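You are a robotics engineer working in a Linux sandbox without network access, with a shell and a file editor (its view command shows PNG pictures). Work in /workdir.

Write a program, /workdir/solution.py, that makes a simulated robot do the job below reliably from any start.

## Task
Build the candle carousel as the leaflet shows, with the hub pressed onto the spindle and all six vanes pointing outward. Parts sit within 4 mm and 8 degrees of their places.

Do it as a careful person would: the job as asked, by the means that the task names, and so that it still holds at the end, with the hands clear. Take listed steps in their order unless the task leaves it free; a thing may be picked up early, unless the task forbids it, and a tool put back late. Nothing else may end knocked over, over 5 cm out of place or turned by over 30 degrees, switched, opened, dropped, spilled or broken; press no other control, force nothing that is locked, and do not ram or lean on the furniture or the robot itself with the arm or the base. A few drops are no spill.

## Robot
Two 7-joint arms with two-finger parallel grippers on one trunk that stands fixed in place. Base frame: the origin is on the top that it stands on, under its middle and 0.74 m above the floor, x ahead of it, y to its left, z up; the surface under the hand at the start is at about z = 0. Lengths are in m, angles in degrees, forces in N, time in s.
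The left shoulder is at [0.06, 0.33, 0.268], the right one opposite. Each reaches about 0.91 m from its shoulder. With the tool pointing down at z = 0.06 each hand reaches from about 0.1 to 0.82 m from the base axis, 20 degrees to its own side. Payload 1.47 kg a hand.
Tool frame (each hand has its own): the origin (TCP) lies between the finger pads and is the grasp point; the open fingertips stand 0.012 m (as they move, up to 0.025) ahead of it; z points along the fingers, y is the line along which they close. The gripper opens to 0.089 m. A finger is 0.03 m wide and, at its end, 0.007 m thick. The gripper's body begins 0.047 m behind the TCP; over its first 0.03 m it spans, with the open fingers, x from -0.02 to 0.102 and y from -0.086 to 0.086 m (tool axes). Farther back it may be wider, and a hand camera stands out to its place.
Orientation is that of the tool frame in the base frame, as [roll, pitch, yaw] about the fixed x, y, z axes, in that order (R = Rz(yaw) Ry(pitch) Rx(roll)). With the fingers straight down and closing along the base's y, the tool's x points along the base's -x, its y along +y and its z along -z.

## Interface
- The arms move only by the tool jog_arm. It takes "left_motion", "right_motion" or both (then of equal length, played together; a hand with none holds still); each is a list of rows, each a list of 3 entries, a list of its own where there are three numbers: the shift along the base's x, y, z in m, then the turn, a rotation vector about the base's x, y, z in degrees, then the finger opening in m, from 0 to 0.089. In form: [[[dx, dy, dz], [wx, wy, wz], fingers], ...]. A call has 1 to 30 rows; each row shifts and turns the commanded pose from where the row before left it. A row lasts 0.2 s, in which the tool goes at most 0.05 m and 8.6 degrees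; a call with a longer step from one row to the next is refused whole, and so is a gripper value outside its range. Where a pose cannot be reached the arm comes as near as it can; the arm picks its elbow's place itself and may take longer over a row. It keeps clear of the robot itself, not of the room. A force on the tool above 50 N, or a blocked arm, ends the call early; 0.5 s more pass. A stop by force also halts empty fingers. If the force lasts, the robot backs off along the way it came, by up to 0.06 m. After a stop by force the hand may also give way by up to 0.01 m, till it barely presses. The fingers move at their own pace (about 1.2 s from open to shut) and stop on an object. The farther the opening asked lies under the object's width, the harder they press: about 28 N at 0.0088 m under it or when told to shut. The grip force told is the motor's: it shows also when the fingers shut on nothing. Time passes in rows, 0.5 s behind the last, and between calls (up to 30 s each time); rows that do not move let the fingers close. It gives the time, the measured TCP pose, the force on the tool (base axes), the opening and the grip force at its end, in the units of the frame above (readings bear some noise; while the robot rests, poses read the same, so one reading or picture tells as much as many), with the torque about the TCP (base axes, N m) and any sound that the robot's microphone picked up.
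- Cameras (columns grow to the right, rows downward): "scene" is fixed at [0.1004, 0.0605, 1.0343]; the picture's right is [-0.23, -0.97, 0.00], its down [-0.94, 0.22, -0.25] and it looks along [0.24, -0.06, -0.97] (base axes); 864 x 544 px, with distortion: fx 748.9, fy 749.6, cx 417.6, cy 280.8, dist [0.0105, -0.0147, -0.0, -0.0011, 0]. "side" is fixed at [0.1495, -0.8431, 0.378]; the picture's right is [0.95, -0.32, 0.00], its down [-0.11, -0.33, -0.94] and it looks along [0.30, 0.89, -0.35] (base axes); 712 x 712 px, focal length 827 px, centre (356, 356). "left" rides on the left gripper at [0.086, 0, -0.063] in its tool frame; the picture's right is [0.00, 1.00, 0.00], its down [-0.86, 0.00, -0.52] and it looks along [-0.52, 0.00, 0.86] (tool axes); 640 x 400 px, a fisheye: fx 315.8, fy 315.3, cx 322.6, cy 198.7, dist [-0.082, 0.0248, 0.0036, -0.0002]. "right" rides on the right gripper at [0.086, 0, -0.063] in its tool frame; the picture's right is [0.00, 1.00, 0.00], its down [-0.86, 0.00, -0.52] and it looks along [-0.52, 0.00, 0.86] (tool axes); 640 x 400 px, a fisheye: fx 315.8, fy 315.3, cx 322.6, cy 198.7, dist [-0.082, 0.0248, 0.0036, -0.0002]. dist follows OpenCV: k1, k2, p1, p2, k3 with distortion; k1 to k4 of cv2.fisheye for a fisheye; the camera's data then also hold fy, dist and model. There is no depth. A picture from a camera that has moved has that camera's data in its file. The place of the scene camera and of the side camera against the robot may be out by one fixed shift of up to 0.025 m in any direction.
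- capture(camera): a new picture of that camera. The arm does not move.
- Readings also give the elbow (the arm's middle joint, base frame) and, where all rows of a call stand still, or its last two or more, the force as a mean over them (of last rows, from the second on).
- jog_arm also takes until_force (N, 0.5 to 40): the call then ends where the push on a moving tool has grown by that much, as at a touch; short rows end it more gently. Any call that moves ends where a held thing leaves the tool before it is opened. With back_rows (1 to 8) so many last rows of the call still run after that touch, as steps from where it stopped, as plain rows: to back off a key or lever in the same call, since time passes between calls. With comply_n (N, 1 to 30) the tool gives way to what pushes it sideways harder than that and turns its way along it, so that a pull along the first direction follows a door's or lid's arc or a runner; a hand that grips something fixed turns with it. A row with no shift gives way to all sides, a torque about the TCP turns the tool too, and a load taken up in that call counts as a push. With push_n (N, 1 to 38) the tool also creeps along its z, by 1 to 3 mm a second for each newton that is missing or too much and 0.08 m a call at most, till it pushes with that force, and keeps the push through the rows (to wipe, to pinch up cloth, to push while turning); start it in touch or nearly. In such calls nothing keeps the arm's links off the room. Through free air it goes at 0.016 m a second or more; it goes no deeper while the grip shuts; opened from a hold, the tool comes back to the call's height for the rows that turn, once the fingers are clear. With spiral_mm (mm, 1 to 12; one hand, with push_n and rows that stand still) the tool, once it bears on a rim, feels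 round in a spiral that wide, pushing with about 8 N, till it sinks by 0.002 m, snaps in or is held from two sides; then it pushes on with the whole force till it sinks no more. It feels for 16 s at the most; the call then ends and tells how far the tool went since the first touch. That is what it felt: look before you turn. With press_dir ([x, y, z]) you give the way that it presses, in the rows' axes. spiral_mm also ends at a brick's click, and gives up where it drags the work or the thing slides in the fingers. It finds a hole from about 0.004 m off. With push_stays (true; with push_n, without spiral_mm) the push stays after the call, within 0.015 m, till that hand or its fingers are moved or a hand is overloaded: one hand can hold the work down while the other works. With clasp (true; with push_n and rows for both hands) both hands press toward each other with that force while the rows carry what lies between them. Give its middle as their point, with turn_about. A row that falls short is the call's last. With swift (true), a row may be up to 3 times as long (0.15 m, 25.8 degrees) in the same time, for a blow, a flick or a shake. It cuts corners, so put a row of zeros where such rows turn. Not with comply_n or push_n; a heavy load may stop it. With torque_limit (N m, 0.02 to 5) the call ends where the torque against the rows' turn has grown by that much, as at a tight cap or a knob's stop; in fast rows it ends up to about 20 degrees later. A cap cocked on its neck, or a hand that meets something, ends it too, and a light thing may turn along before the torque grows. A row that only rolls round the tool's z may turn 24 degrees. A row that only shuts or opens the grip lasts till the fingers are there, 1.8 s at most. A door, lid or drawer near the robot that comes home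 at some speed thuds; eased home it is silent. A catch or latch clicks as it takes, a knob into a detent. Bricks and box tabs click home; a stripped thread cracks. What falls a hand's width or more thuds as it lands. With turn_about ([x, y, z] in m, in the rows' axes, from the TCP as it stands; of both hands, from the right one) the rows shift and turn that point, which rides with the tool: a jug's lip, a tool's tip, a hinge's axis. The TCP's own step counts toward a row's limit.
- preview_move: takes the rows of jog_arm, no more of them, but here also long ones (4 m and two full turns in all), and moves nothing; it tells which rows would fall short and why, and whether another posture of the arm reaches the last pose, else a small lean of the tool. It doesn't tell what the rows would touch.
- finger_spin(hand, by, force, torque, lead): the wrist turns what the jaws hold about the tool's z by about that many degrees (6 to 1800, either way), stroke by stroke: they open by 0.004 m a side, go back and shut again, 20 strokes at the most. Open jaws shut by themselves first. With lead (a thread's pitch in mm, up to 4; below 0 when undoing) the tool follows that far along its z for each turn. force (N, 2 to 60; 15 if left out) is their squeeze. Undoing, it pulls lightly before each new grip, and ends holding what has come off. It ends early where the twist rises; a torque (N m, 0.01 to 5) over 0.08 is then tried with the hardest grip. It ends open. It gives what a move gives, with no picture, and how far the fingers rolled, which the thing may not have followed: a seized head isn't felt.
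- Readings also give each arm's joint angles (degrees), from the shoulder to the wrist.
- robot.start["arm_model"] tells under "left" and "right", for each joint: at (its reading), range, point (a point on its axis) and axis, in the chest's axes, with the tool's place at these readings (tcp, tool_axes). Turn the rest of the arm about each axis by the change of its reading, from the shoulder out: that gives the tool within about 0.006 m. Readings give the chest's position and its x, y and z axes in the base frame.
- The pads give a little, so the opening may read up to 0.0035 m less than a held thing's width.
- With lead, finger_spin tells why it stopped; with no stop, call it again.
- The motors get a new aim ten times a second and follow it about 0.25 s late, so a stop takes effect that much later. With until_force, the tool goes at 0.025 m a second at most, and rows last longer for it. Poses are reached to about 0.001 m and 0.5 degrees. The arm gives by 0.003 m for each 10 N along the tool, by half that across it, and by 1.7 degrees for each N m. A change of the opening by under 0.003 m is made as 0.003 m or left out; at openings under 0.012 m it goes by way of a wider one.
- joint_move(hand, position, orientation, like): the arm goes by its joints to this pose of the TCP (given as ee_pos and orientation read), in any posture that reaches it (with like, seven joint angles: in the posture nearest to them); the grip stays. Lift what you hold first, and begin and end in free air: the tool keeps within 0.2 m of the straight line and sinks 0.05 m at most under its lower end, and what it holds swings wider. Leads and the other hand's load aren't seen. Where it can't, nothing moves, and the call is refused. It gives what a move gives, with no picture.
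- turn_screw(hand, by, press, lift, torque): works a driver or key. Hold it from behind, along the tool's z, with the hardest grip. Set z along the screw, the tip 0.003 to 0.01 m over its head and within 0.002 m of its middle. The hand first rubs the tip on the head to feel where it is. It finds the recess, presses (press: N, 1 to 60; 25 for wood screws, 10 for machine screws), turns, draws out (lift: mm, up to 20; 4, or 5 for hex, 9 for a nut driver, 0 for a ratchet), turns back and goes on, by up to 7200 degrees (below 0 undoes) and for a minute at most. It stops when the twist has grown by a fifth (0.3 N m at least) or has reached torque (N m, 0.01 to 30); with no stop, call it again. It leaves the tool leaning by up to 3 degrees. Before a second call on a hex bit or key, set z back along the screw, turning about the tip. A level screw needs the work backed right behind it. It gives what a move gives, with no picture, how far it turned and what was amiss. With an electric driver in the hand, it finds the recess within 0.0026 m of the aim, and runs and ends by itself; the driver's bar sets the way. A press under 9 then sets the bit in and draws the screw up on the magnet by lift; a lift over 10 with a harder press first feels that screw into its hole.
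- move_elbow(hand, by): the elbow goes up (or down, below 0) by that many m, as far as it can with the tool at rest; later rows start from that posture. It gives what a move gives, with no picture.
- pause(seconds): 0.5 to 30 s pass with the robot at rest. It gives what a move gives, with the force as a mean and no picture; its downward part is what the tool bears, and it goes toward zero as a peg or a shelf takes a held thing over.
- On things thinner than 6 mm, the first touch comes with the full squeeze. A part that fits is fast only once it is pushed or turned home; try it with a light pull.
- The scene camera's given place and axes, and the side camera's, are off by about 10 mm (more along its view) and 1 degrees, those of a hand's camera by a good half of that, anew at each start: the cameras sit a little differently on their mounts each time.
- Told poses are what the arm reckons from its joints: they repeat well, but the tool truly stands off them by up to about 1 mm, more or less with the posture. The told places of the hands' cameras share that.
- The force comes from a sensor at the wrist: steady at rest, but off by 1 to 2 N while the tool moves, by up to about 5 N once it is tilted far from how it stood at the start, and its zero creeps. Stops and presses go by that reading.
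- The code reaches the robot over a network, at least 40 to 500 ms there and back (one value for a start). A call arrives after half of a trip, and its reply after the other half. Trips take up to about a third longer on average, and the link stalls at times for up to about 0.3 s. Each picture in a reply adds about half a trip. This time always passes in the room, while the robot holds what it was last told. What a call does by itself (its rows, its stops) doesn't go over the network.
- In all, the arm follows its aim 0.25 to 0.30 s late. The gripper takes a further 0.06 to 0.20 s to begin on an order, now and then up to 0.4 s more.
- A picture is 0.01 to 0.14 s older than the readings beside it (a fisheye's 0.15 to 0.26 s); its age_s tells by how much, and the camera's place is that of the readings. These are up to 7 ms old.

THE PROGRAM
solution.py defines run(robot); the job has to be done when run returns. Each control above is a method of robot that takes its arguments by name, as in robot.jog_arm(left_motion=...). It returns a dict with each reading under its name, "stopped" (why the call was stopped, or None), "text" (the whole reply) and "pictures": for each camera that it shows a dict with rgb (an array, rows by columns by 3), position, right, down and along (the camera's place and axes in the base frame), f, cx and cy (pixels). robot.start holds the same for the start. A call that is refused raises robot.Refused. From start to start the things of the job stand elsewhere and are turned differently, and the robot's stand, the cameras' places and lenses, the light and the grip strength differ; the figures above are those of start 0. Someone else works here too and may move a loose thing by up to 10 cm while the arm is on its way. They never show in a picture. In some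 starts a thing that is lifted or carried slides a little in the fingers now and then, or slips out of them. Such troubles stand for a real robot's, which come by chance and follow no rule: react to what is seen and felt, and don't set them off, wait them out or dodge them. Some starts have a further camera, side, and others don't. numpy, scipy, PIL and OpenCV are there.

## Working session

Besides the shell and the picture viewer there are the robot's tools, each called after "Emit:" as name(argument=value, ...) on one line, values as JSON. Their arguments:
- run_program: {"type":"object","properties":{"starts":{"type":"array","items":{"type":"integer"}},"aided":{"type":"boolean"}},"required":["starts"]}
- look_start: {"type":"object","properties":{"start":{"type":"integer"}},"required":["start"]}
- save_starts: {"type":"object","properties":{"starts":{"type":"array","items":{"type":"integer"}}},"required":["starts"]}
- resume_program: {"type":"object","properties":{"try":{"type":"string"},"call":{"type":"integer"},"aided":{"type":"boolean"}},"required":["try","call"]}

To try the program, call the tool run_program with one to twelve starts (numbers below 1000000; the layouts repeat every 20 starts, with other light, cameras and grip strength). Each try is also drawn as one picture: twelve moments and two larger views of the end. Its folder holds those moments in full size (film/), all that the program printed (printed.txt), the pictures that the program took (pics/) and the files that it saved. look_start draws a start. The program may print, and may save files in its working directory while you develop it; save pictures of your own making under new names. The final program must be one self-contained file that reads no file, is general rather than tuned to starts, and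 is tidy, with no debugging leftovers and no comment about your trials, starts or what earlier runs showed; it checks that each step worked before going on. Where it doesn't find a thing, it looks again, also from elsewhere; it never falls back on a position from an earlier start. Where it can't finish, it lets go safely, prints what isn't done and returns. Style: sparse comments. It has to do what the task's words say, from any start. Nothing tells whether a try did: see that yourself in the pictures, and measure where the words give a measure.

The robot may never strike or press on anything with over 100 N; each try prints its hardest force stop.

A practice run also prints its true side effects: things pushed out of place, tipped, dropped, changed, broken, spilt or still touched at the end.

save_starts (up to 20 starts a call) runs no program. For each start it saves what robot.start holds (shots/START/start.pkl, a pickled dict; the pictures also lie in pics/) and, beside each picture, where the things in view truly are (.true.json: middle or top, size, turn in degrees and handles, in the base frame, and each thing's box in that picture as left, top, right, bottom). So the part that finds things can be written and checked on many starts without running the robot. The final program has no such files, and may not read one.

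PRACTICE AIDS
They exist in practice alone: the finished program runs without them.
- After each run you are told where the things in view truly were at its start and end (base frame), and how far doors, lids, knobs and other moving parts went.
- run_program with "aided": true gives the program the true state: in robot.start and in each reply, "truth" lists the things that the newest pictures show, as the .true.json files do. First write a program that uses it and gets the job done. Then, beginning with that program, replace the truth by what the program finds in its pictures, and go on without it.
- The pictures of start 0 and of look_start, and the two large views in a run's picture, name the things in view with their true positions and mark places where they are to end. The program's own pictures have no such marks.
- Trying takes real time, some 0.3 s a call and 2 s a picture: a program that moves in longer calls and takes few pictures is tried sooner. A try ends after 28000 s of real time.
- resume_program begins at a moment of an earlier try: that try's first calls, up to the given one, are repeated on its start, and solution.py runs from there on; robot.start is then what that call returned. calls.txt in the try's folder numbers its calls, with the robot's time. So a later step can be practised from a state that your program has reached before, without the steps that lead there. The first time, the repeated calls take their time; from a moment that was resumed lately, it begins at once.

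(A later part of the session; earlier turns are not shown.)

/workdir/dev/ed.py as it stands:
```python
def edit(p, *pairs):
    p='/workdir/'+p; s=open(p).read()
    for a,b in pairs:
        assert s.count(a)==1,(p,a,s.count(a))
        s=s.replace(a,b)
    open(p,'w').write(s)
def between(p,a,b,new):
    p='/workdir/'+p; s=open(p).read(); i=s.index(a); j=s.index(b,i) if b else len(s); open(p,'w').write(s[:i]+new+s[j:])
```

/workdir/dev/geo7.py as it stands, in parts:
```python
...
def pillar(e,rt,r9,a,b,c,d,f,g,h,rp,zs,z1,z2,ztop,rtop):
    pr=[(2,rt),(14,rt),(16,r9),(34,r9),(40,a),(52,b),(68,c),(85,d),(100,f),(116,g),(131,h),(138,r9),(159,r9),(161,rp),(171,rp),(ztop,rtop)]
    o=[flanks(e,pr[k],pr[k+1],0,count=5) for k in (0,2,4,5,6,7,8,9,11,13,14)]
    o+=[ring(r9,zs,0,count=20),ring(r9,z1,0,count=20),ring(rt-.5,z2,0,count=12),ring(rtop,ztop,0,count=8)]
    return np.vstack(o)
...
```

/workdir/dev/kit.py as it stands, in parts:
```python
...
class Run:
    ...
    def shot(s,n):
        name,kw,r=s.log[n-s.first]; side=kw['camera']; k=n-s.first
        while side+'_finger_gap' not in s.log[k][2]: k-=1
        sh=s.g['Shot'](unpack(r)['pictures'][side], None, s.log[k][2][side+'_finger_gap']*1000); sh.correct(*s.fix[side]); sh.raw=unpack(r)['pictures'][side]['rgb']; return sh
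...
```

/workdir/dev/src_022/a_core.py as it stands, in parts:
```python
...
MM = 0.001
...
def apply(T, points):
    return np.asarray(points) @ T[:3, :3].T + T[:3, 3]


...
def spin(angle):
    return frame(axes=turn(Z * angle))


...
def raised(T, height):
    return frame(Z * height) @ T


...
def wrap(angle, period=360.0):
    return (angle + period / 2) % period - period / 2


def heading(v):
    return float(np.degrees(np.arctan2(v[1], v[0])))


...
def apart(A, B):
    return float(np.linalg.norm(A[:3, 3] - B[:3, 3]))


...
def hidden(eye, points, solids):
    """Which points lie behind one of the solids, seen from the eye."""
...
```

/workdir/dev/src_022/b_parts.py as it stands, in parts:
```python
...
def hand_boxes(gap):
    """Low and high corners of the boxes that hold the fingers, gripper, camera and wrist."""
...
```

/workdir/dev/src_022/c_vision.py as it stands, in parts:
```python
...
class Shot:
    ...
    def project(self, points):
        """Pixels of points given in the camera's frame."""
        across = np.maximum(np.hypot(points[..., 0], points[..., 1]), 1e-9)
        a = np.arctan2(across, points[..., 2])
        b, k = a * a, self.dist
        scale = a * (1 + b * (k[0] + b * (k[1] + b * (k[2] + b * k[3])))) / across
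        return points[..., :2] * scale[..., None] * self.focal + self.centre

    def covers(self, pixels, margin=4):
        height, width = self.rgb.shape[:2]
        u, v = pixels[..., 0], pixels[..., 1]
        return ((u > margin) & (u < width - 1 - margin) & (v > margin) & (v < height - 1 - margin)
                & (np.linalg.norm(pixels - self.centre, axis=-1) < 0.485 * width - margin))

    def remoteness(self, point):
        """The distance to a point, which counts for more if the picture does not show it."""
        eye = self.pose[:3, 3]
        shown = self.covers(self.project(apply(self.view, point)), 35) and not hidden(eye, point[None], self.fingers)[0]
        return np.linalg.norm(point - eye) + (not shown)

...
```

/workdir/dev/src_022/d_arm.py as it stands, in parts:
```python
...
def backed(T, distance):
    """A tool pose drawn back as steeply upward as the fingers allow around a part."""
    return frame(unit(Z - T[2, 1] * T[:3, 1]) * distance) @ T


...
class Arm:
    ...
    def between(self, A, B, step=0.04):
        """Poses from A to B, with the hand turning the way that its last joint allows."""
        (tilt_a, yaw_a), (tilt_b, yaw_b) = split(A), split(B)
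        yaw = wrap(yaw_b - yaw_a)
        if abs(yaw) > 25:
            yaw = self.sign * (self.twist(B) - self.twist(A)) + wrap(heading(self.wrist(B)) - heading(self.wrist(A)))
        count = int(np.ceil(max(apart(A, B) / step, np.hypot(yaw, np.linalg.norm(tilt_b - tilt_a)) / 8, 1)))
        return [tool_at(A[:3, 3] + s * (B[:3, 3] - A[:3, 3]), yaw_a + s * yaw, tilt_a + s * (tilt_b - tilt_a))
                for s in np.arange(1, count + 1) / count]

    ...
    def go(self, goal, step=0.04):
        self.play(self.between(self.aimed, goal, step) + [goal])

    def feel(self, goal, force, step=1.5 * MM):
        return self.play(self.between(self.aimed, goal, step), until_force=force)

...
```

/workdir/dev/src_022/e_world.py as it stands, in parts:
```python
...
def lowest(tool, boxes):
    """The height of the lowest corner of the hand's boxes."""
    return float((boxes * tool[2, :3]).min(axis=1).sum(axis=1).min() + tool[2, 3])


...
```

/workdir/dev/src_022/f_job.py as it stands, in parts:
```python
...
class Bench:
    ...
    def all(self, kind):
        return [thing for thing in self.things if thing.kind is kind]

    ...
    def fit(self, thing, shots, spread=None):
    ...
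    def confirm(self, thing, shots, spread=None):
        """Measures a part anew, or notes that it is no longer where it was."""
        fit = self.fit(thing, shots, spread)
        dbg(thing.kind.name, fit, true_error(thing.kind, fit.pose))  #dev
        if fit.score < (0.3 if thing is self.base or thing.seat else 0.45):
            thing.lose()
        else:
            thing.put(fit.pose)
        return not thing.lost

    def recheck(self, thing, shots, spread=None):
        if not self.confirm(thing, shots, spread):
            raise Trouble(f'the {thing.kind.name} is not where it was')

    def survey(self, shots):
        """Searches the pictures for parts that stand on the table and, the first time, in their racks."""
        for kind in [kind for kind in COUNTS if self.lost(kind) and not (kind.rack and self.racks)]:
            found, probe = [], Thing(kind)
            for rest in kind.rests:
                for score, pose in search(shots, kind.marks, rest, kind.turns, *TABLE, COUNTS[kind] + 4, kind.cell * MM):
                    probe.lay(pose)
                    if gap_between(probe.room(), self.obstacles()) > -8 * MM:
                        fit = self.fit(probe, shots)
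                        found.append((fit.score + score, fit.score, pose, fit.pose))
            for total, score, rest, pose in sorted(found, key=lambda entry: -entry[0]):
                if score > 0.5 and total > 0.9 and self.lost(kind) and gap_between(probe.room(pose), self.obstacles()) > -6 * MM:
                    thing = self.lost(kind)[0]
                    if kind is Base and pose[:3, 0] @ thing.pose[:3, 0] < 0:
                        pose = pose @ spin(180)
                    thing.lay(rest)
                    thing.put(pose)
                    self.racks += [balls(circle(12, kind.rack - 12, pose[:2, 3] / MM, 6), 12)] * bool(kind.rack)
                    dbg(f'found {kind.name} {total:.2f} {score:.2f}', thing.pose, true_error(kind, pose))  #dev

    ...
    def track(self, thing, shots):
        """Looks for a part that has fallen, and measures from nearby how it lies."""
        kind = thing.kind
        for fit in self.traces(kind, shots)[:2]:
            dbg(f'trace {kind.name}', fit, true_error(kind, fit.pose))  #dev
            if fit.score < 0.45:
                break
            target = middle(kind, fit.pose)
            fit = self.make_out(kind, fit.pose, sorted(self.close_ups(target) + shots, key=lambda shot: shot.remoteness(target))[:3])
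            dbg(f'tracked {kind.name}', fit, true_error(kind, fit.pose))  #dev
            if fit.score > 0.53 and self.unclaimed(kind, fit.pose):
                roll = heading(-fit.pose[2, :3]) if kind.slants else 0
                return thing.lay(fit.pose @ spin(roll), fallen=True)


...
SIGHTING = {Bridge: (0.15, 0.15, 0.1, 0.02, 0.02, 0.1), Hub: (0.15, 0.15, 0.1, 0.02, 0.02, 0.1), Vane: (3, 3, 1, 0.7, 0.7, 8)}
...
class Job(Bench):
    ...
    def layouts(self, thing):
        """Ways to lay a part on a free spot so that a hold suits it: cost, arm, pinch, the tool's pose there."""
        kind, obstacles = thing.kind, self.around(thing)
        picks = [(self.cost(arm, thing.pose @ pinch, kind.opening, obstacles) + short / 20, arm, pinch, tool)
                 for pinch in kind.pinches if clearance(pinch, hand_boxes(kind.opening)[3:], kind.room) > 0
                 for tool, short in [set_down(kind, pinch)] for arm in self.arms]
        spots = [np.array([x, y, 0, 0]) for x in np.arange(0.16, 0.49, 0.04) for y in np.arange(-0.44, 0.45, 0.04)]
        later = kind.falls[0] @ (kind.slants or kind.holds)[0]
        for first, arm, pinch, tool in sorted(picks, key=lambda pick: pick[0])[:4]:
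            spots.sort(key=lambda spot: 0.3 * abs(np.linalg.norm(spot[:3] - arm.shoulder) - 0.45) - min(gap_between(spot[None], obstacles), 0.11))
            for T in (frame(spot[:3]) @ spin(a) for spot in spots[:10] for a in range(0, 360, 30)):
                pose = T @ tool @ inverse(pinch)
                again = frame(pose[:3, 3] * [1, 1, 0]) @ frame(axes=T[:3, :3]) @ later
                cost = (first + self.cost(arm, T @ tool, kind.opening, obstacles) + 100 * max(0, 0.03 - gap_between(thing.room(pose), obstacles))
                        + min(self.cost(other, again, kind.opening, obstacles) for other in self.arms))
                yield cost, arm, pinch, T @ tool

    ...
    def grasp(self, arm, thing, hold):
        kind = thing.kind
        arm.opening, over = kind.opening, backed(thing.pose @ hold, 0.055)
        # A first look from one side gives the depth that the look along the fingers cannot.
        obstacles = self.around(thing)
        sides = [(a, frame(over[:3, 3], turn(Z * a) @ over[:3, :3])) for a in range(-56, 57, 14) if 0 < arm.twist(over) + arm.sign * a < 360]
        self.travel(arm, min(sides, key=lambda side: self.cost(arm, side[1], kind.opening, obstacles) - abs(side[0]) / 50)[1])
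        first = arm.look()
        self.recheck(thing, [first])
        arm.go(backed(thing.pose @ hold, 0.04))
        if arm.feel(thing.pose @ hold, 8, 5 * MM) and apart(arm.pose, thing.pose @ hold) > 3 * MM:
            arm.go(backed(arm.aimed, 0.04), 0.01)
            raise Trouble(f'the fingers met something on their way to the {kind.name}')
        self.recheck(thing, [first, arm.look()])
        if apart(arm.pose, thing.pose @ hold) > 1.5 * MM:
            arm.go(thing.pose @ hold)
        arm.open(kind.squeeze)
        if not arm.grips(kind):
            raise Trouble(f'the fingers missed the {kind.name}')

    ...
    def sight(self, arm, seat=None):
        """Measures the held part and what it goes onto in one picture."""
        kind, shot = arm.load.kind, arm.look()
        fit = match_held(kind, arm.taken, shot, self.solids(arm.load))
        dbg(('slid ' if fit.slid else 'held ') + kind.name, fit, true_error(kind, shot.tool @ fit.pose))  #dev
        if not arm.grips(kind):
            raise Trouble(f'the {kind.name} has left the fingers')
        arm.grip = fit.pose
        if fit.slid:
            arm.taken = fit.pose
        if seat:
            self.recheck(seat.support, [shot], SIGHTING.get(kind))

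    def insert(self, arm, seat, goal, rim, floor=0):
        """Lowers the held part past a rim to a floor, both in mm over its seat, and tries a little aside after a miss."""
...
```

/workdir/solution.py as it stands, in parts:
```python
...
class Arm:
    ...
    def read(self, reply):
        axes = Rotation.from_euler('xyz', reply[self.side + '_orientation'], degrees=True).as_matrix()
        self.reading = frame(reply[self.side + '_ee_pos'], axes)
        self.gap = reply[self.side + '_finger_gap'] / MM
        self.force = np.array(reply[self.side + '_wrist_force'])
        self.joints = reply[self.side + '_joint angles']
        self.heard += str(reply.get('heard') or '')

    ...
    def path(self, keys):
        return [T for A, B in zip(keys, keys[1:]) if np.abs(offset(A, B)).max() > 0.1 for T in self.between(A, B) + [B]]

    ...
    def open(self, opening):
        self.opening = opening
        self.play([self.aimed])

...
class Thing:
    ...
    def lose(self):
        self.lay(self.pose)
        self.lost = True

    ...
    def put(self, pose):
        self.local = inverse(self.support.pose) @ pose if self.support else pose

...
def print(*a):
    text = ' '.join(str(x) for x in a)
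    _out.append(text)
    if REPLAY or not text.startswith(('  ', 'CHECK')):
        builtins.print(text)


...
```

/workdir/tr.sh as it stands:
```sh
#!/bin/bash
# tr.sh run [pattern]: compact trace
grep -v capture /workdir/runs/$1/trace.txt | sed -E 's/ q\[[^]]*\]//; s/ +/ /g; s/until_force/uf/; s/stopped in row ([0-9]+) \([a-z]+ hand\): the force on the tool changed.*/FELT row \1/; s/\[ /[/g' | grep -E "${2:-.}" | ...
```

```bash
cd /workdir; W=170 ./tr.sh 022_start153 'Setback|plan |base|lay out|tracked|found|DROP|drop' | cut -c1-200 | tail -50
```

```text
 base: score 0.77 n 206 x [0.27 -0.12 -0.25 -0.03 0.01 0.21] [347.82 -24.25 -0.25] yaw 2.2 lean [-0.03 0.01] TRUE[0.8 -0.2 -0.3] yaw -88.0 tilt 0
 base: score 0.84 n 208 x [0.32 -0.03 -0.29 0.01 0.01 -0.03] [348.13 -24.29 -0.29] yaw 2.2 lean [0.01 0.01] TRUE[1.1 -0.3 -0.3] yaw -88.0 tilt 0
 base: score 0.80 n 203 x [0.28 -0.62 -0.2 -0.04 0.01 0.01] [348.42 -24.91 -0.2 ] yaw 2.2 lean [-0.04 0.01] TRUE[1.4 -0.9 -0.2] yaw -88.0 tilt 0
 base: score 0.77 n 198 x [-0.55 0.5 -0.44 -0.06 -0. -0.01] [347.87 -24.41 -0.44] yaw 2.2 lean [-0.06 -0. ] TRUE[0.9 -0.4 -0.4] yaw -88.0 tilt 0
 base: score 0.82 n 203 x [0.13 0.21 -0.46 -0.05 -0.01 -0.01] [348. -24.2 -0.46] yaw 2.1 lean [-0.05 -0.01] TRUE[1. -0.2 -0.5] yaw -88.0 tilt 0
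 base: score 0.79 n 201 x [0.28 -0.2 -0.3 -0.05 -0.02 -0.01] [348.28 -24.39 -0.3 ] yaw 2.1 lean [-0.05 -0.02] TRUE[1.3 -0.4 -0.3] yaw -88.0 tilt 0
 base: score 0.80 n 205 x [-0.32 -0.04 -0.21 -0.04 -0.01 0.02] [347.97 -24.43 -0.21] yaw 2.2 lean [-0.04 -0.01] TRUE[1. -0.4 -0.2] yaw -88.0 tilt 0
 base: score 0.80 n 207 x [0.05 0.21 -0.19 -0.06 0.01 -0.02] [348.02 -24.22 -0.19] yaw 2.1 lean [-0.06 0.01] TRUE[1. -0.2 -0.2] yaw -88.0 tilt 0
 base: score 0.82 n 205 x [0.09 -0.23 -0.03 -0.05 0.03 0.03] [348.11 -24.45 -0.03] yaw 2.2 lean [-0.05 0.03] TRUE[1.1 -0.4 -0. ] yaw -88.0 tilt 0
 base: score 0.81 n 202 x [0.03 0.25 -0.49 -0.04 0.01 -0.06] [348.14 -24.2 -0.49] yaw 2.1 lean [-0.04 0.01] TRUE[1.1 -0.2 -0.5] yaw -88.0 tilt 0
Setback: the pillar did not go in
 base: score 0.78 n 454 x [-0.44 -0.14 -1.35 0.02 -0.05 -0.16] [347.7 -24.34 -1.35] yaw 1.9 lean [0.02 -0.05] TRUE[0.7 -0.3 -1.3] yaw -88.0 tilt 0
 plan pillar right cost 0.28 [364.61 27.95 159.96] yaw -29.1 lean [21.52 39.35] [424.79 -36.53 158.37] yaw -43.0 lean [30.73 32.84]
 base: score 0.82 n 149 x [0.24 0.25 -0.63 0.02 -0.01 0.06] [347.93 -24.09 -0.63] yaw 2.0 lean [0.02 -0.01] TRUE[0.9 -0.1 -0.6] yaw -88.0 tilt 0
 base: score 0.76 n 157 x [-0.13 0.03 -0.7 -0.04 -0.02 -0.09] [347.81 -24.06 -0.7 ] yaw 1.9 lean [-0.04 -0.02] TRUE[0.8 -0. -0.7] yaw -88.0 tilt 0
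 base: score 0.74 n 155 x [0.09 -0.17 -0.56 -0. -0.06 0.04] [347.89 -24.23 -0.56] yaw 2.0 lean [-0. -0.06] TRUE[0.9 -0.2 -0.6] yaw -88.0 tilt 0
 base: score 0.76 n 160 x [-0.04 0.3 -0.66 -0. -0.04 -0.02] [347.85 -23.93 -0.66] yaw 1.9 lean [-0. -0.04] TRUE[0.8 0.1 -0.7] yaw -88.0 tilt 0
 base: score 0.75 n 157 x [-0.16 -0.12 -0.75 -0.03 -0.07 -0.02] [347.69 -24.05 -0.75] yaw 1.9 lean [-0.03 -0.07] TRUE[0.7 -0. -0.7] yaw -88.0 tilt 0
 base: score 0.76 n 157 x [0.16 -0.28 -0.79 -0.03 -0.06 -0.01] [347.86 -24.33 -0.79] yaw 1.9 lean [-0.03 -0.06] TRUE[0.8 -0.3 -0.8] yaw -88.0 tilt 0
 base: score 0.74 n 154 x [0.21 0.26 -0.7 -0.03 -0.04 0.03] [348.07 -24.07 -0.7 ] yaw 1.9 lean [-0.03 -0.04] TRUE[1.1 -0.1 -0.7] yaw -88.0 tilt 0
 base: score 0.75 n 155 x [0.08 0.17 -0.7 -0.02 -0.05 0. ] [348.15 -23.9 -0.7 ] yaw 1.9 lean [-0.02 -0.05] TRUE[1.1 0.1 -0.7] yaw -88.0 tilt 0
 base: score 0.75 n 155 x [-0.35 0.15 -0.56 -0.03 -0.05 -0.01] [347.8 -23.76 -0.56] yaw 1.9 lean [-0.03 -0.05] TRUE[0.8 0.3 -0.6] yaw -88.0 tilt 0
 base: score 0.73 n 150 x [-0.05 -0.34 -0.78 -0.02 -0.04 0.01] [347.75 -24.1 -0.78] yaw 1.9 lean [-0.02 -0.04] TRUE[0.7 -0.1 -0.8] yaw -88.0 tilt 0
Setback: the pillar did not go in
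 base: score 0.78 n 454 x [-0.03 0.15 -1.65 0.01 -0.02 0.04] [347.72 -23.95 -1.65] yaw 2.0 lean [0.01 -0.02] TRUE[0.7 0. -1.7] yaw -88.0 tilt 0
 plan pillar left cost 0.28 [346.55 38.39 163.14] yaw 76.1 lean [0.04 -0.04] [285.68 -26.1 162.32] yaw 62.0 lean [0.01 -0.02]
 base: score 0.80 n 218 x [0.41 0.18 -0.27 -0.04 -0.03 0.25] [348.13 -23.78 -0.27] yaw 2.2 lean [-0.04 -0.03] TRUE[1.1 0.2 -0.3] yaw -88.0 tilt 0
 base: score 0.82 n 209 x [-0. -0.11 -0.15 -0.06 -0.04 0. ] [348.13 -23.89 -0.15] yaw 2.2 lean [-0.06 -0.04] TRUE[1.1 0.1 -0.1] yaw -88.0 tilt 0
 base: score 0.80 n 205 x [-0.01 -0.06 -0.04 -0.05 -0.06 -0.04] [348.12 -23.95 -0.04] yaw 2.2 lean [-0.05 -0.06] TRUE[1.1 0.1 -0. ] yaw -88.0 tilt 0
 base: score 0.82 n 208 x [0.11 0.13 -0.04 -0.07 -0.03 0. ] [348.23 -23.82 -0.04] yaw 2.2 lean [-0.07 -0.03] TRUE[1.2 0.2 -0. ] yaw -88.0 tilt 0
 base: score 0.81 n 204 x [-0.11 0.02 -0.06 -0.05 -0.06 0.02] [348.11 -23.8 -0.06] yaw 2.2 lean [-0.05 -0.06] TRUE[1.1 0.2 -0.1] yaw -88.0 tilt 0
 base: score 0.83 n 210 x [0.25 -0.52 0.03 -0.1 -0.08 -0.01] [348.36 -24.32 0.03] yaw 2.2 lean [-0.1 -0.08] TRUE[1.3 -0.3 0. ] yaw -88.0 tilt 0
 base: score 0.81 n 203 x [-0.09 0.23 -0.14 -0.07 -0.03 -0.03] [348.27 -24.08 -0.14] yaw 2.2 lean [-0.07 -0.03] TRUE[1.3 -0.1 -0.1] yaw -88.0 tilt 0
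 base: score 0.82 n 203 x [-0.25 0.02 -0.04 -0.05 -0.08 0.03] [348.02 -24.06 -0.04] yaw 2.2 lean [-0.05 -0.08] TRUE[1. -0. -0.] yaw -88.0 tilt 0
 base: score 0.83 n 208 x [0.08 0.11 0.04 -0.05 -0.06 0. ] [348.1 -23.95 0.04] yaw 2.2 lean [-0.05 -0.06] TRUE[1.1 0.1 0. ] yaw -88.0 tilt 0
 base: score 0.79 n 199 x [0.04 -0.13 -0.06 -0.08 -0.04 0. ] [348.14 -24.08 -0.06] yaw 2.2 lean [-0.08 -0.04] TRUE[1.1 -0.1 -0.1] yaw -88.0 tilt 0
Setback: the pillar did not go in
 base: score 0.77 n 454 x [-0.21 -0.16 -1.63 0.04 -0.03 -0.16] [347.92 -24.24 -1.63] yaw 2.0 lean [0.04 -0.03] TRUE[0.9 -0.3 -1.6] yaw -88.0 tilt 0
 plan pillar right cost 0.28 [345.91 37.8 163.97] yaw 76.1 lean [0.14 0.11] [409.8 -22.16 162.4 ] yaw 62.0 lean [0.04 -0.03]
 base: score 0.78 n 222 x [-0.85 0.42 -0.28 0. 0.09 0.01] [347.07 -23.82 -0.28] yaw 2.0 lean [0. 0.09] TRUE[0.1 0.2 -0.3] yaw -88.0 tilt 0
 base: score 0.84 n 221 x [0.68 -0.01 -0.2 -0.01 0.12 -0.01] [347.75 -23.84 -0.2 ] yaw 2.0 lean [-0.01 0.12] TRUE[0.8 0.2 -0.2] yaw -88.0 tilt 0
 base: score 0.83 n 214 x [-0.28 0.06 -0.27 -0.01 0.11 -0.02] [347.47 -23.77 -0.27] yaw 2.0 lean [-0.01 0.11] TRUE[0.5 0.2 -0.3] yaw -88.0 tilt 0
 base: score 0.84 n 224 x [0.01 -0.01 -0.12 0. 0.12 0.02] [347.49 -23.78 -0.12] yaw 2.0 lean [0. 0.12] TRUE[-0.5 0.2 -0.1] yaw -88.0 tilt 0
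 base: score 0.86 n 216 x [0.14 -0.05 -0.21 0. 0.1 -0.01] [347.63 -23.83 -0.21] yaw 2.0 lean [0. 0.1] TRUE[-0.3 0.2 -0.2] yaw -88.0 tilt 0
 base: score 0.84 n 209 x [0.02 0.25 -0.27 -0. 0.07 0.05] [347.65 -23.58 -0.27] yaw 2.1 lean [-0. 0.07] TRUE[-0.3 0.4 -0.3] yaw -88.0 tilt 0
 base: score 0.80 n 198 x [-0.1 -0.26 -0.14 -0.02 0.12 0.04] [347.55 -23.84 -0.14] yaw 2.1 lean [-0.02 0.12] TRUE[-0.4 0.2 -0.1] yaw -88.0 tilt 0
 base: score 0.84 n 209 x [0.3 -0.07 -0.36 -0.02 0.06 -0. ] [347.86 -23.9 -0.36] yaw 2.1 lean [-0.02 0.06] TRUE[-0.1 0.1 -0.4] yaw -88.0 tilt 0
 base: score 0.84 n 201 x [-0.05 -0.1 -0.24 -0.02 0.09 -0.05] [347.81 -24. -0.24] yaw 2.0 lean [-0.02 0.09] TRUE[-0.2 0. -0.2] yaw -88.0 tilt 0
 base: score 0.83 n 198 x [-0.01 0.12 -0.19 -0. 0.07 0.01] [347.8 -23.88 -0.19] yaw 2.0 lean [-0. 0.07] TRUE[-0.2 0.1 -0.2] yaw -88.0 tilt 0
Setback: the pillar did not go in
```

```bash
cd /workdir; for s in 148 151 152 153 154 155; do echo == $s; grep -n -B2 'base is not where' runs/022_start$s/trace.txt | cut -c1-210 | head -8; done; cat tr.sh; cat dev/shim.py | sed -n 1,168p | head -120
```

```text
== 148
== 151
== 152
== 153
343-    held spindle: score 0.35 n 25 x [-0.04  0.03 -0.73 -0.48 -0.23 -0.01]  TRUE[-4.9 -0.5  0.1] yaw -7.0 tilt 2
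344-    base: score 0.00 n 0 x [0. 0. 0. 0. 0. 0.] [347.58 -24.52   0.  ] yaw -87.9 lean [-0.  0.] TRUE[ 0.6 -0.5 -0. ] yaw -88.0 tilt 0
345:Setback: the base is not where it was
== 154
== 155
717-    slid spindle: score 0.58 n 45 x [-5.34  0.05  4.18 -0.42 -4.49 -0.05]  TRUE[ 1.1  0.1 -2.8] yaw -146.0 tilt 9
718-    base: score 0.00 n 0 x [0. 0. 0. 0. 0. 0.] [359.82 -18.71   0.  ] yaw 84.7 lean [-0.  0.] TRUE[-0.2 -0.7 -0. ] yaw -95.0 tilt 0
719:Setback: the base is not where it was
#!/bin/bash
# tr.sh run [pattern]: compact trace
grep -v capture /workdir/runs/$1/trace.txt | sed -E 's/ q\[[^]]*\]//; s/ +/ /g; s/until_force/uf/; s/stopped in row ([0-9]+) \([a-z]+ hand\): the force on the tool changed.*/FELT row \1/; s/\[ /[/g' | grep -E "${2:-.}" | cut -c1-${W:-200}


# ================= development only =================
import os, pickle, time, traceback
np.set_printoptions(precision=2, suppress=True, linewidth=220)
_S = dict(n=0, pic=0, fit=0, t=0.0, log=[], truth={})


def _p(T):
    return f'{T[:3, 3] / MM} yaw {heading(T[:3, 0]):.1f} lean {swing(Z, T[:3, 2] * np.sign(T[2, 2]))[:2]}'


class Logged:
    def __init__(self, robot):
        self.robot, self.start, self.Refused = robot, robot.start, robot.Refused
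        Logged.last = self
        _S['log'].append(('start', {}, self.strip(robot.start)))

    def strip(self, r):
        for t in r.get('truth') or []:
            _S['truth'].setdefault(t['name'], {})
        if r.get('truth'):
            _S['last_truth'] = r['truth']
        r = dict(r)
        r['pictures'] = {k: dict(v, rgb=cv2.imencode('.png', v['rgb'], [cv2.IMWRITE_PNG_COMPRESSION, 1])[1]) for k, v in (r.get('pictures') or {}).items()}
        return r

    def __getattr__(self, name):
        def call(**kw):
            r = getattr(self.robot, name)(**kw)
            _S['n'] += 1
            _S['log'].append((name, kw, self.strip(r)))
            side = 'left' if 'left_motion' in kw or kw.get('hand') == 'left' else 'right'
            if name == 'capture':
                _S['pic'] += 1
                print(f"  #{_S['n']} capture {kw['camera']}")
            elif name == 'pause':
                pass
            elif name == 'preview_move':
                'fall short' in r['text'] and print(f"  #{_S['n']} preview {r['text'][:200]}")
            else:
                rows = kw.get(side + '_motion', [])
                opts = {k: v for k, v in kw.items() if 'motion' not in k}
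                extra = [l for l in r['text'].split('\n') if not l.startswith(('left_', 'right_', 'time', 'chest')) and 'joints allow' not in l]
                print(f"  #{_S['n']} t{r['time']:.0f} {name[:3]} {side[0]} {len(rows)}r {opts or ''} p{np.array(r[side + '_ee_pos']) / MM} o{np.array(r[side + '_orientation'])}"
                      f" F{np.array(r[side + '_wrist_force'])} gap {r[side + '_finger_gap'] / MM:.1f}/{r[side + '_grasp_force']:.0f} q{np.round(r[side + '_joint angles']).astype(int)} e{r[side + '_elbow'][2]:.2f} {' '.join(extra)[:400]}")
            return r
        return call


def overlay(fit, tag):
    ims = []
    for (shot, place, shape, solids), (pts, found, normal, trust) in zip(fit.views, fit.marks):
        if not len(pts):
            continue
        at = shot.project(apply(place(fit.x), pts))
        lo = np.clip(at.min(0) - 25, 0, None).astype(int); hi = np.minimum(at.max(0) + 25, [640, 400]).astype(int)
        k = min(6.0, 640 / max(hi[0] - lo[0], 1), 560 / max(hi[1] - lo[1], 1))
        im = cv2.resize(np.clip(shot.rgb[lo[1]:hi[1], lo[0]:hi[0]] * 1.25, 0, 255).astype(np.uint8), None, fx=k, fy=k, interpolation=cv2.INTER_CUBIC)
        miss = np.sum((at - found) * normal, axis=1)
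        for a, m, t in zip(at, miss, trust):
            c = (0, 255, 0) if abs(m) < 1 and t > 0.3 else (255, 0, 0) if t > 0.3 else (60, 120, 255)
            cv2.circle(im, tuple(np.round(((a - lo + 0.5) * k - 0.5) * 16).astype(int)), 22, c, -1, cv2.LINE_AA, 4)
        ims.append(im)
    if ims:
        h = max(i.shape[0] for i in ims)
        im = np.hstack([np.pad(i, ((0, h - i.shape[0]), (0, 4), (0, 0))) for i in ims[-4:]])
        os.makedirs('fits', exist_ok=True)
        cv2.imwrite(f"fits/{_S['n']:03d}_{tag}.jpg", im[..., ::-1], [cv2.IMWRITE_JPEG_QUALITY, 88])


def dbg(tag, fit=None, *more):
    if isinstance(fit, Fit):
        print(f'    {tag}: score {fit.score:.2f} n {fit.count} x {fit.x}', _p(fit.pose) if hasattr(fit, 'pose') and not tag.startswith(('held', 'slid')) else '', *more)
        overlay(fit, tag.replace(' ', '_'))
    else:
        print('    ' + tag, *[_p(m) if isinstance(m, np.ndarray) and m.shape == (4, 4) else m for m in ((fit,) + more if fit is not None else more)])


NAMES = dict(base='carousel base', pillar='pillar', taper='beeswax taper', spindle='tree spindle', bridge='top bridge', hub='vane hub', vane='vane')
MIDDLE = dict(base=(0, 0, 20), pillar=(0, 0, 88.5), taper=(0, 0, 40), spindle=(0, 0, 110), bridge=(0, 0, 6), hub=(0, 0, 20.5), vane=(46, 0, 0.4))


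def true_error(kind, pose):
    if not _S.get('last_truth'):
        return ''
    c = apply(pose, np.array(MIDDLE[kind.name]) * MM)
    t = min((t for t in _S['last_truth'] if t['name'] == NAMES[kind.name]), key=lambda t: np.linalg.norm(c - t['centre']))
    return f"TRUE{np.round((c - t['centre']) / MM, 1)} yaw {t['yaw']} tilt {t['tilt']}"


def checkpoint(job):
    job.robot.pause(seconds=0.5)
    arms = [{k: v for k, v in a.__dict__.items() if k not in ('robot', 'load')} for a in job.arms]
    things = [dict(t.__dict__, kind=None, seat=job.seats.index(t.seat) if t.seat else None) for t in job.things]
    pickle.dump((things, arms, (job.presses, job.snapped, job.racks)), open(f"state_{_S['n']}.pkl", 'wb'))
    print(f"CHECKPOINT {_S['n']}")


def restore(job, path):
    things, arms, more = pickle.load(open(path, 'rb'))
    job.presses, job.snapped, job.racks = more
    for t, d in zip(job.things, things):
        t.__dict__.update(d, kind=t.kind, seat=None if d['seat'] is None else job.seats[d['seat']])
    for a, d in zip(job.arms, arms):
        a.__dict__.update({k: v for k, v in d.items() if k != 'home'})
    _S['n'] = int(path.split('_')[-1][:-4])


def inject():
    mount, play = Job.mount, Arm.play
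    state = {}

    def mounting(job, seats):
        if 'rng' not in state:
            rng = state['rng'] = np.random.default_rng(int(abs(job.robot.start['left_ee_pos'][0]) * 1e5) + len(DROP))
            groups = dict(p=[0, 1], s=[2], b=[3], t=[4, 5, 6, 7], h=[8], v=range(9, 15), x=[0, 1, 2, 2], y=[3, 8, 8])
            state['chosen'] = {int(rng.choice(groups[c])) for c in DROP}
        k = 15 - len(job.empty())
        state['armed'] = k if k in state['chosen'] else None
```

```bash
cd /workdir/dev; cat > e31.py <<'EOF'
from ed import *
edit('src/d_arm.py',
("""        count = int(np.ceil(max(apart(A, B) / step, np.hypot(yaw, np.linalg.norm(tilt_b - tilt_a)) / 8, 1)))
""",
"""        roll = abs(yaw) + abs(np.radians(np.cross(tilt_a, tilt_b)[2])) / 2
        count = int(np.ceil(max(apart(A, B) / step, np.hypot(roll, np.linalg.norm(tilt_b - tilt_a)) / 8, 1)))
"""))
edit('src/f_job.py',
("""                    if kind is Base and pose[:3, 0] @ thing.pose[:3, 0] < 0:
                        pose = pose @ spin(180)
""",
"""                    if kind is Base:
                        # Pillars that stand in it hide which way it faces, so it is taken to have turned least.
                        turned = heading(thing.pose[:3, 0]) - heading(pose[:3, 0])
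                        pose = pose @ spin(turned - wrap(turned, 90 if any(pillar.seat for pillar in self.all(Pillar)) else 180))
"""),
("""        spots = [np.array([x, y, 0, 0]) for x in np.arange(0.16, 0.49, 0.04) for y in np.arange(-0.44, 0.45, 0.04)]
""",
"""        spots = [np.array([x, y, 0, 0]) for x in np.arange(0.16, 0.45, 0.04) for y in np.arange(-0.36, 0.41, 0.04)]
"""),
("""        kind = thing.kind
        arm.opening, over = kind.opening, backed(thing.pose @ hold, 0.055)
""",
"""        kind = thing.kind

        def tool():
            return raised(thing.pose @ hold, max(0, -lowest(thing.pose @ hold, hand_boxes(kind.opening))))

        arm.opening, over = kind.opening, backed(tool(), 0.055)
"""),
("""        arm.go(backed(thing.pose @ hold, 0.04))
        if arm.feel(thing.pose @ hold, 8, 5 * MM) and apart(arm.pose, thing.pose @ hold) > 3 * MM:
""",
"""        arm.go(backed(tool(), 0.04))
        if arm.feel(tool(), 8, 5 * MM) and apart(arm.pose, tool()) > 3 * MM:
"""),
("""        if apart(arm.pose, thing.pose @ hold) > 1.5 * MM:
            arm.go(thing.pose @ hold)
""",
"""        if apart(arm.pose, tool()) > 1.5 * MM:
            arm.go(tool())
"""),
("""        if seat:
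            self.recheck(seat.support, [shot], SIGHTING.get(kind))
""",
"""        if seat and shot.shows(seat.pose[:3, 3], 4):
            self.recheck(seat.support, [shot], SIGHTING.get(kind))
"""),
)
edit('src/c_vision.py',
("""    def remoteness(self, point):
""",
"""    def shows(self, point, margin):
        return self.covers(self.project(apply(self.view, point)), margin)

    def remoteness(self, point):
"""),
("""        shown = self.covers(self.project(apply(self.view, point)), 35) and not hidden(eye, point[None], self.fingers)[0]
""",
"""        shown = self.shows(point, 35) and not hidden(eye, point[None], self.fingers)[0]
"""))
EOF
PYTHONPATH=. python3 e31.py; cd ..; grep -n "def wrap" -A4 src/a_core.py; cat dev/kit.py | head -40; sed -n 120,168p dev/shim.py
```

```text
78:def wrap(angle, period=360.0):
79-    return (angle + period / 2) % period - period / 2
80-
81-
82-def heading(v):
import sys, pickle, os, glob, cv2, numpy as np
sys.path.insert(0,'/workdir'); sys.path.insert(0,'/workdir/dev')
from replay import *
np.set_printoptions(precision=2, suppress=True, linewidth=200)
class Run:
    def __init__(s, g, run, first=0):
        s.g=g; s.run=run; s.first=first; s.log=pickle.load(open(f'/workdir/runs/{run}/log.pkl','rb'))
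        st=sorted(glob.glob(f'/workdir/runs/{run}/state_*.pkl'))
        s.fix=dict(zip(('left','right'),[(a.get('told_mount',g['MOUNT']),a['fix']) for a in pickle.load(open(st[0],'rb'))[1]]))
    def reply(s,n): return s.log[n-s.first][2]
    def shot(s,n):
        name,kw,r=s.log[n-s.first]; side=kw['camera']; k=n-s.first
        while side+'_finger_gap' not in s.log[k][2]: k-=1
        sh=s.g['Shot'](unpack(r)['pictures'][side], None, s.log[k][2][side+'_finger_gap']*1000); sh.correct(*s.fix[side]); sh.raw=unpack(r)['pictures'][side]['rgb']; return sh
    def truth(s,n,name=None):
        return [t for t in s.reply(n).get('truth') or [] if name in (None,t['name'])]
def crop(shot, pts, k=6, pad=25):
    at=shot.project(pts); lo=np.clip(at.min(0)-pad,0,None).astype(int); hi=np.minimum(at.max(0)+pad,[640,400]).astype(int)
    im=cv2.resize(shot.raw[lo[1]:hi[1],lo[0]:hi[0]],None,fx=k,fy=k,interpolation=cv2.INTER_CUBIC).copy()
    return im, lambda p: (shot.project(p)-lo+0.5)*k-0.5
def save(ims,name='s'):
    h=max(i.shape[0] for i in ims)
    cv2.imwrite(f'/workdir/v/{name}.png',np.hstack([np.pad(i,((0,h-i.shape[0]),(0,4),(0,0))) for i in ims])[...,::-1])
        state['armed'] = k if k in state['chosen'] else None
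        return mount(job, seats)

    def playing(arm, poses, **options):
        if arm.load and state.get('armed') is not None and len(poses) > 6 and not options:
            state['chosen'].discard(state['armed']); state['armed'] = None
            n = min(int(state['rng'].integers(3, 12)), len(poses) - 1)
            rows = arm.rows(poses[:n + 3])
            arm.opening = arm.load.kind.width + 8
            for row in rows[n:]:
                row[2] = arm.opening * MM
            arm.read(arm.robot.jog_arm(**{arm.side + '_motion': rows})); arm.aim = arm.reading
            raise Trouble('DEV DROP ' + arm.load.kind.name)
        return play(arm, poses, **options)
    Job.mount, Arm.play = mounting, playing


def halt(mishaps):
    if mishaps >= int(STOP or 99):
        raise RuntimeError('dev stop')


_run = run
import builtins
_out = []


def print(*a):
    text = ' '.join(str(x) for x in a)
    _out.append(text)
    if REPLAY or not text.startswith(('  ', 'CHECK')):
        builtins.print(text)


def run(robot):
    t0 = time.time(); c0 = time.process_time()
    DROP and inject()
    try:
        _run(Logged(robot))
    except Exception:
        print(traceback.format_exc().strip().split('\n')[-1]); _out.append(traceback.format_exc())
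        if not REPLAY:
            lg = Logged.last
            lg.pause(seconds=1.5); lg.capture(camera='scene'); lg.capture(camera='left'); lg.capture(camera='right')
    finally:
        if not REPLAY:
            pickle.dump(_S['log'], open('log.pkl', 'wb'))
            open('trace.txt', 'w').write('\n'.join(_out) + '\n')
        print(f"calls {_S['n']} pics {_S['pic']} wall {time.time() - t0:.0f} cpu {time.process_time() - c0:.0f}")
```

```bash
cd /workdir/dev; cat > e32.py <<'EOF'
from ed import *
edit('src/f_job.py',
("""        if seat and shot.shows(seat.pose[:3, 3], 4):
""","""        if seat:
"""),
("""        if fit.score < (0.3 if thing is self.base or thing.seat else 0.45):
            thing.lose()
        else:
            thing.put(fit.pose)
        return not thing.lost
""",
"""        if fit.score >= (0.3 if thing is self.base or thing.seat else 0.45):
            thing.put(fit.pose)
        elif len(fit.good) > (10 if thing is self.base else -1):
            thing.lose()
        return not thing.lost
"""))
edit('src/f_job.py',
("""        elif len(fit.good) > (10 if thing is self.base else -1):
""","""        elif thing is not self.base or len(fit.good) > 10:
"""),
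('''        """Measures a part anew, or notes that it is no longer where it was."""
''','''        """Measures a part anew, or notes that it is no longer where it was. The base may be out of view."""
'''))
edit('src/c_vision.py',
("""    def shows(self, point, margin):
        return self.covers(self.project(apply(self.view, point)), margin)

""",""),
("""        shown = self.shows(point, 35) and not hidden(eye, point[None], self.fingers)[0]
""","""        shown = self.covers(self.project(apply(self.view, point)), 35) and not hidden(eye, point[None], self.fingers)[0]
"""))
EOF
PYTHONPATH=. python3 e32.py; cd ..; python3 build.py; cp -r src dev/src_023; cd dev; cat > t28.py <<'EOF'
import sys; sys.path.insert(0,'/workdir')
import numpy as np, types
g={}; exec(open('/workdir/solution.py').read(), g)
Arm=g['Arm']; a=Arm.__new__(Arm); a.sign=1; a.shoulder=np.array([0.06,0.33,0.268])
r=np.random.default_rng(0); worst=0
for _ in range(3000):
    P=[g['tool_at']([r.uniform(.2,.5),r.uniform(-.1,.4),.2], r.uniform(0,360), g['level'](r.uniform(0,360))*r.uniform(0,100)) for _ in range(2)]
    if r.random()<.5: P[1][:3,3]=P[0][:3,3]
    ps=[P[0]]+a.between(*P)
    worst=max(worst,max(np.linalg.norm(g['offset'](p,q)[3:]) for p,q in zip(ps,ps[1:])))
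print(worst)
EOF
python3 t28.py
```

```text
1925 lines
7.998510694253192
```

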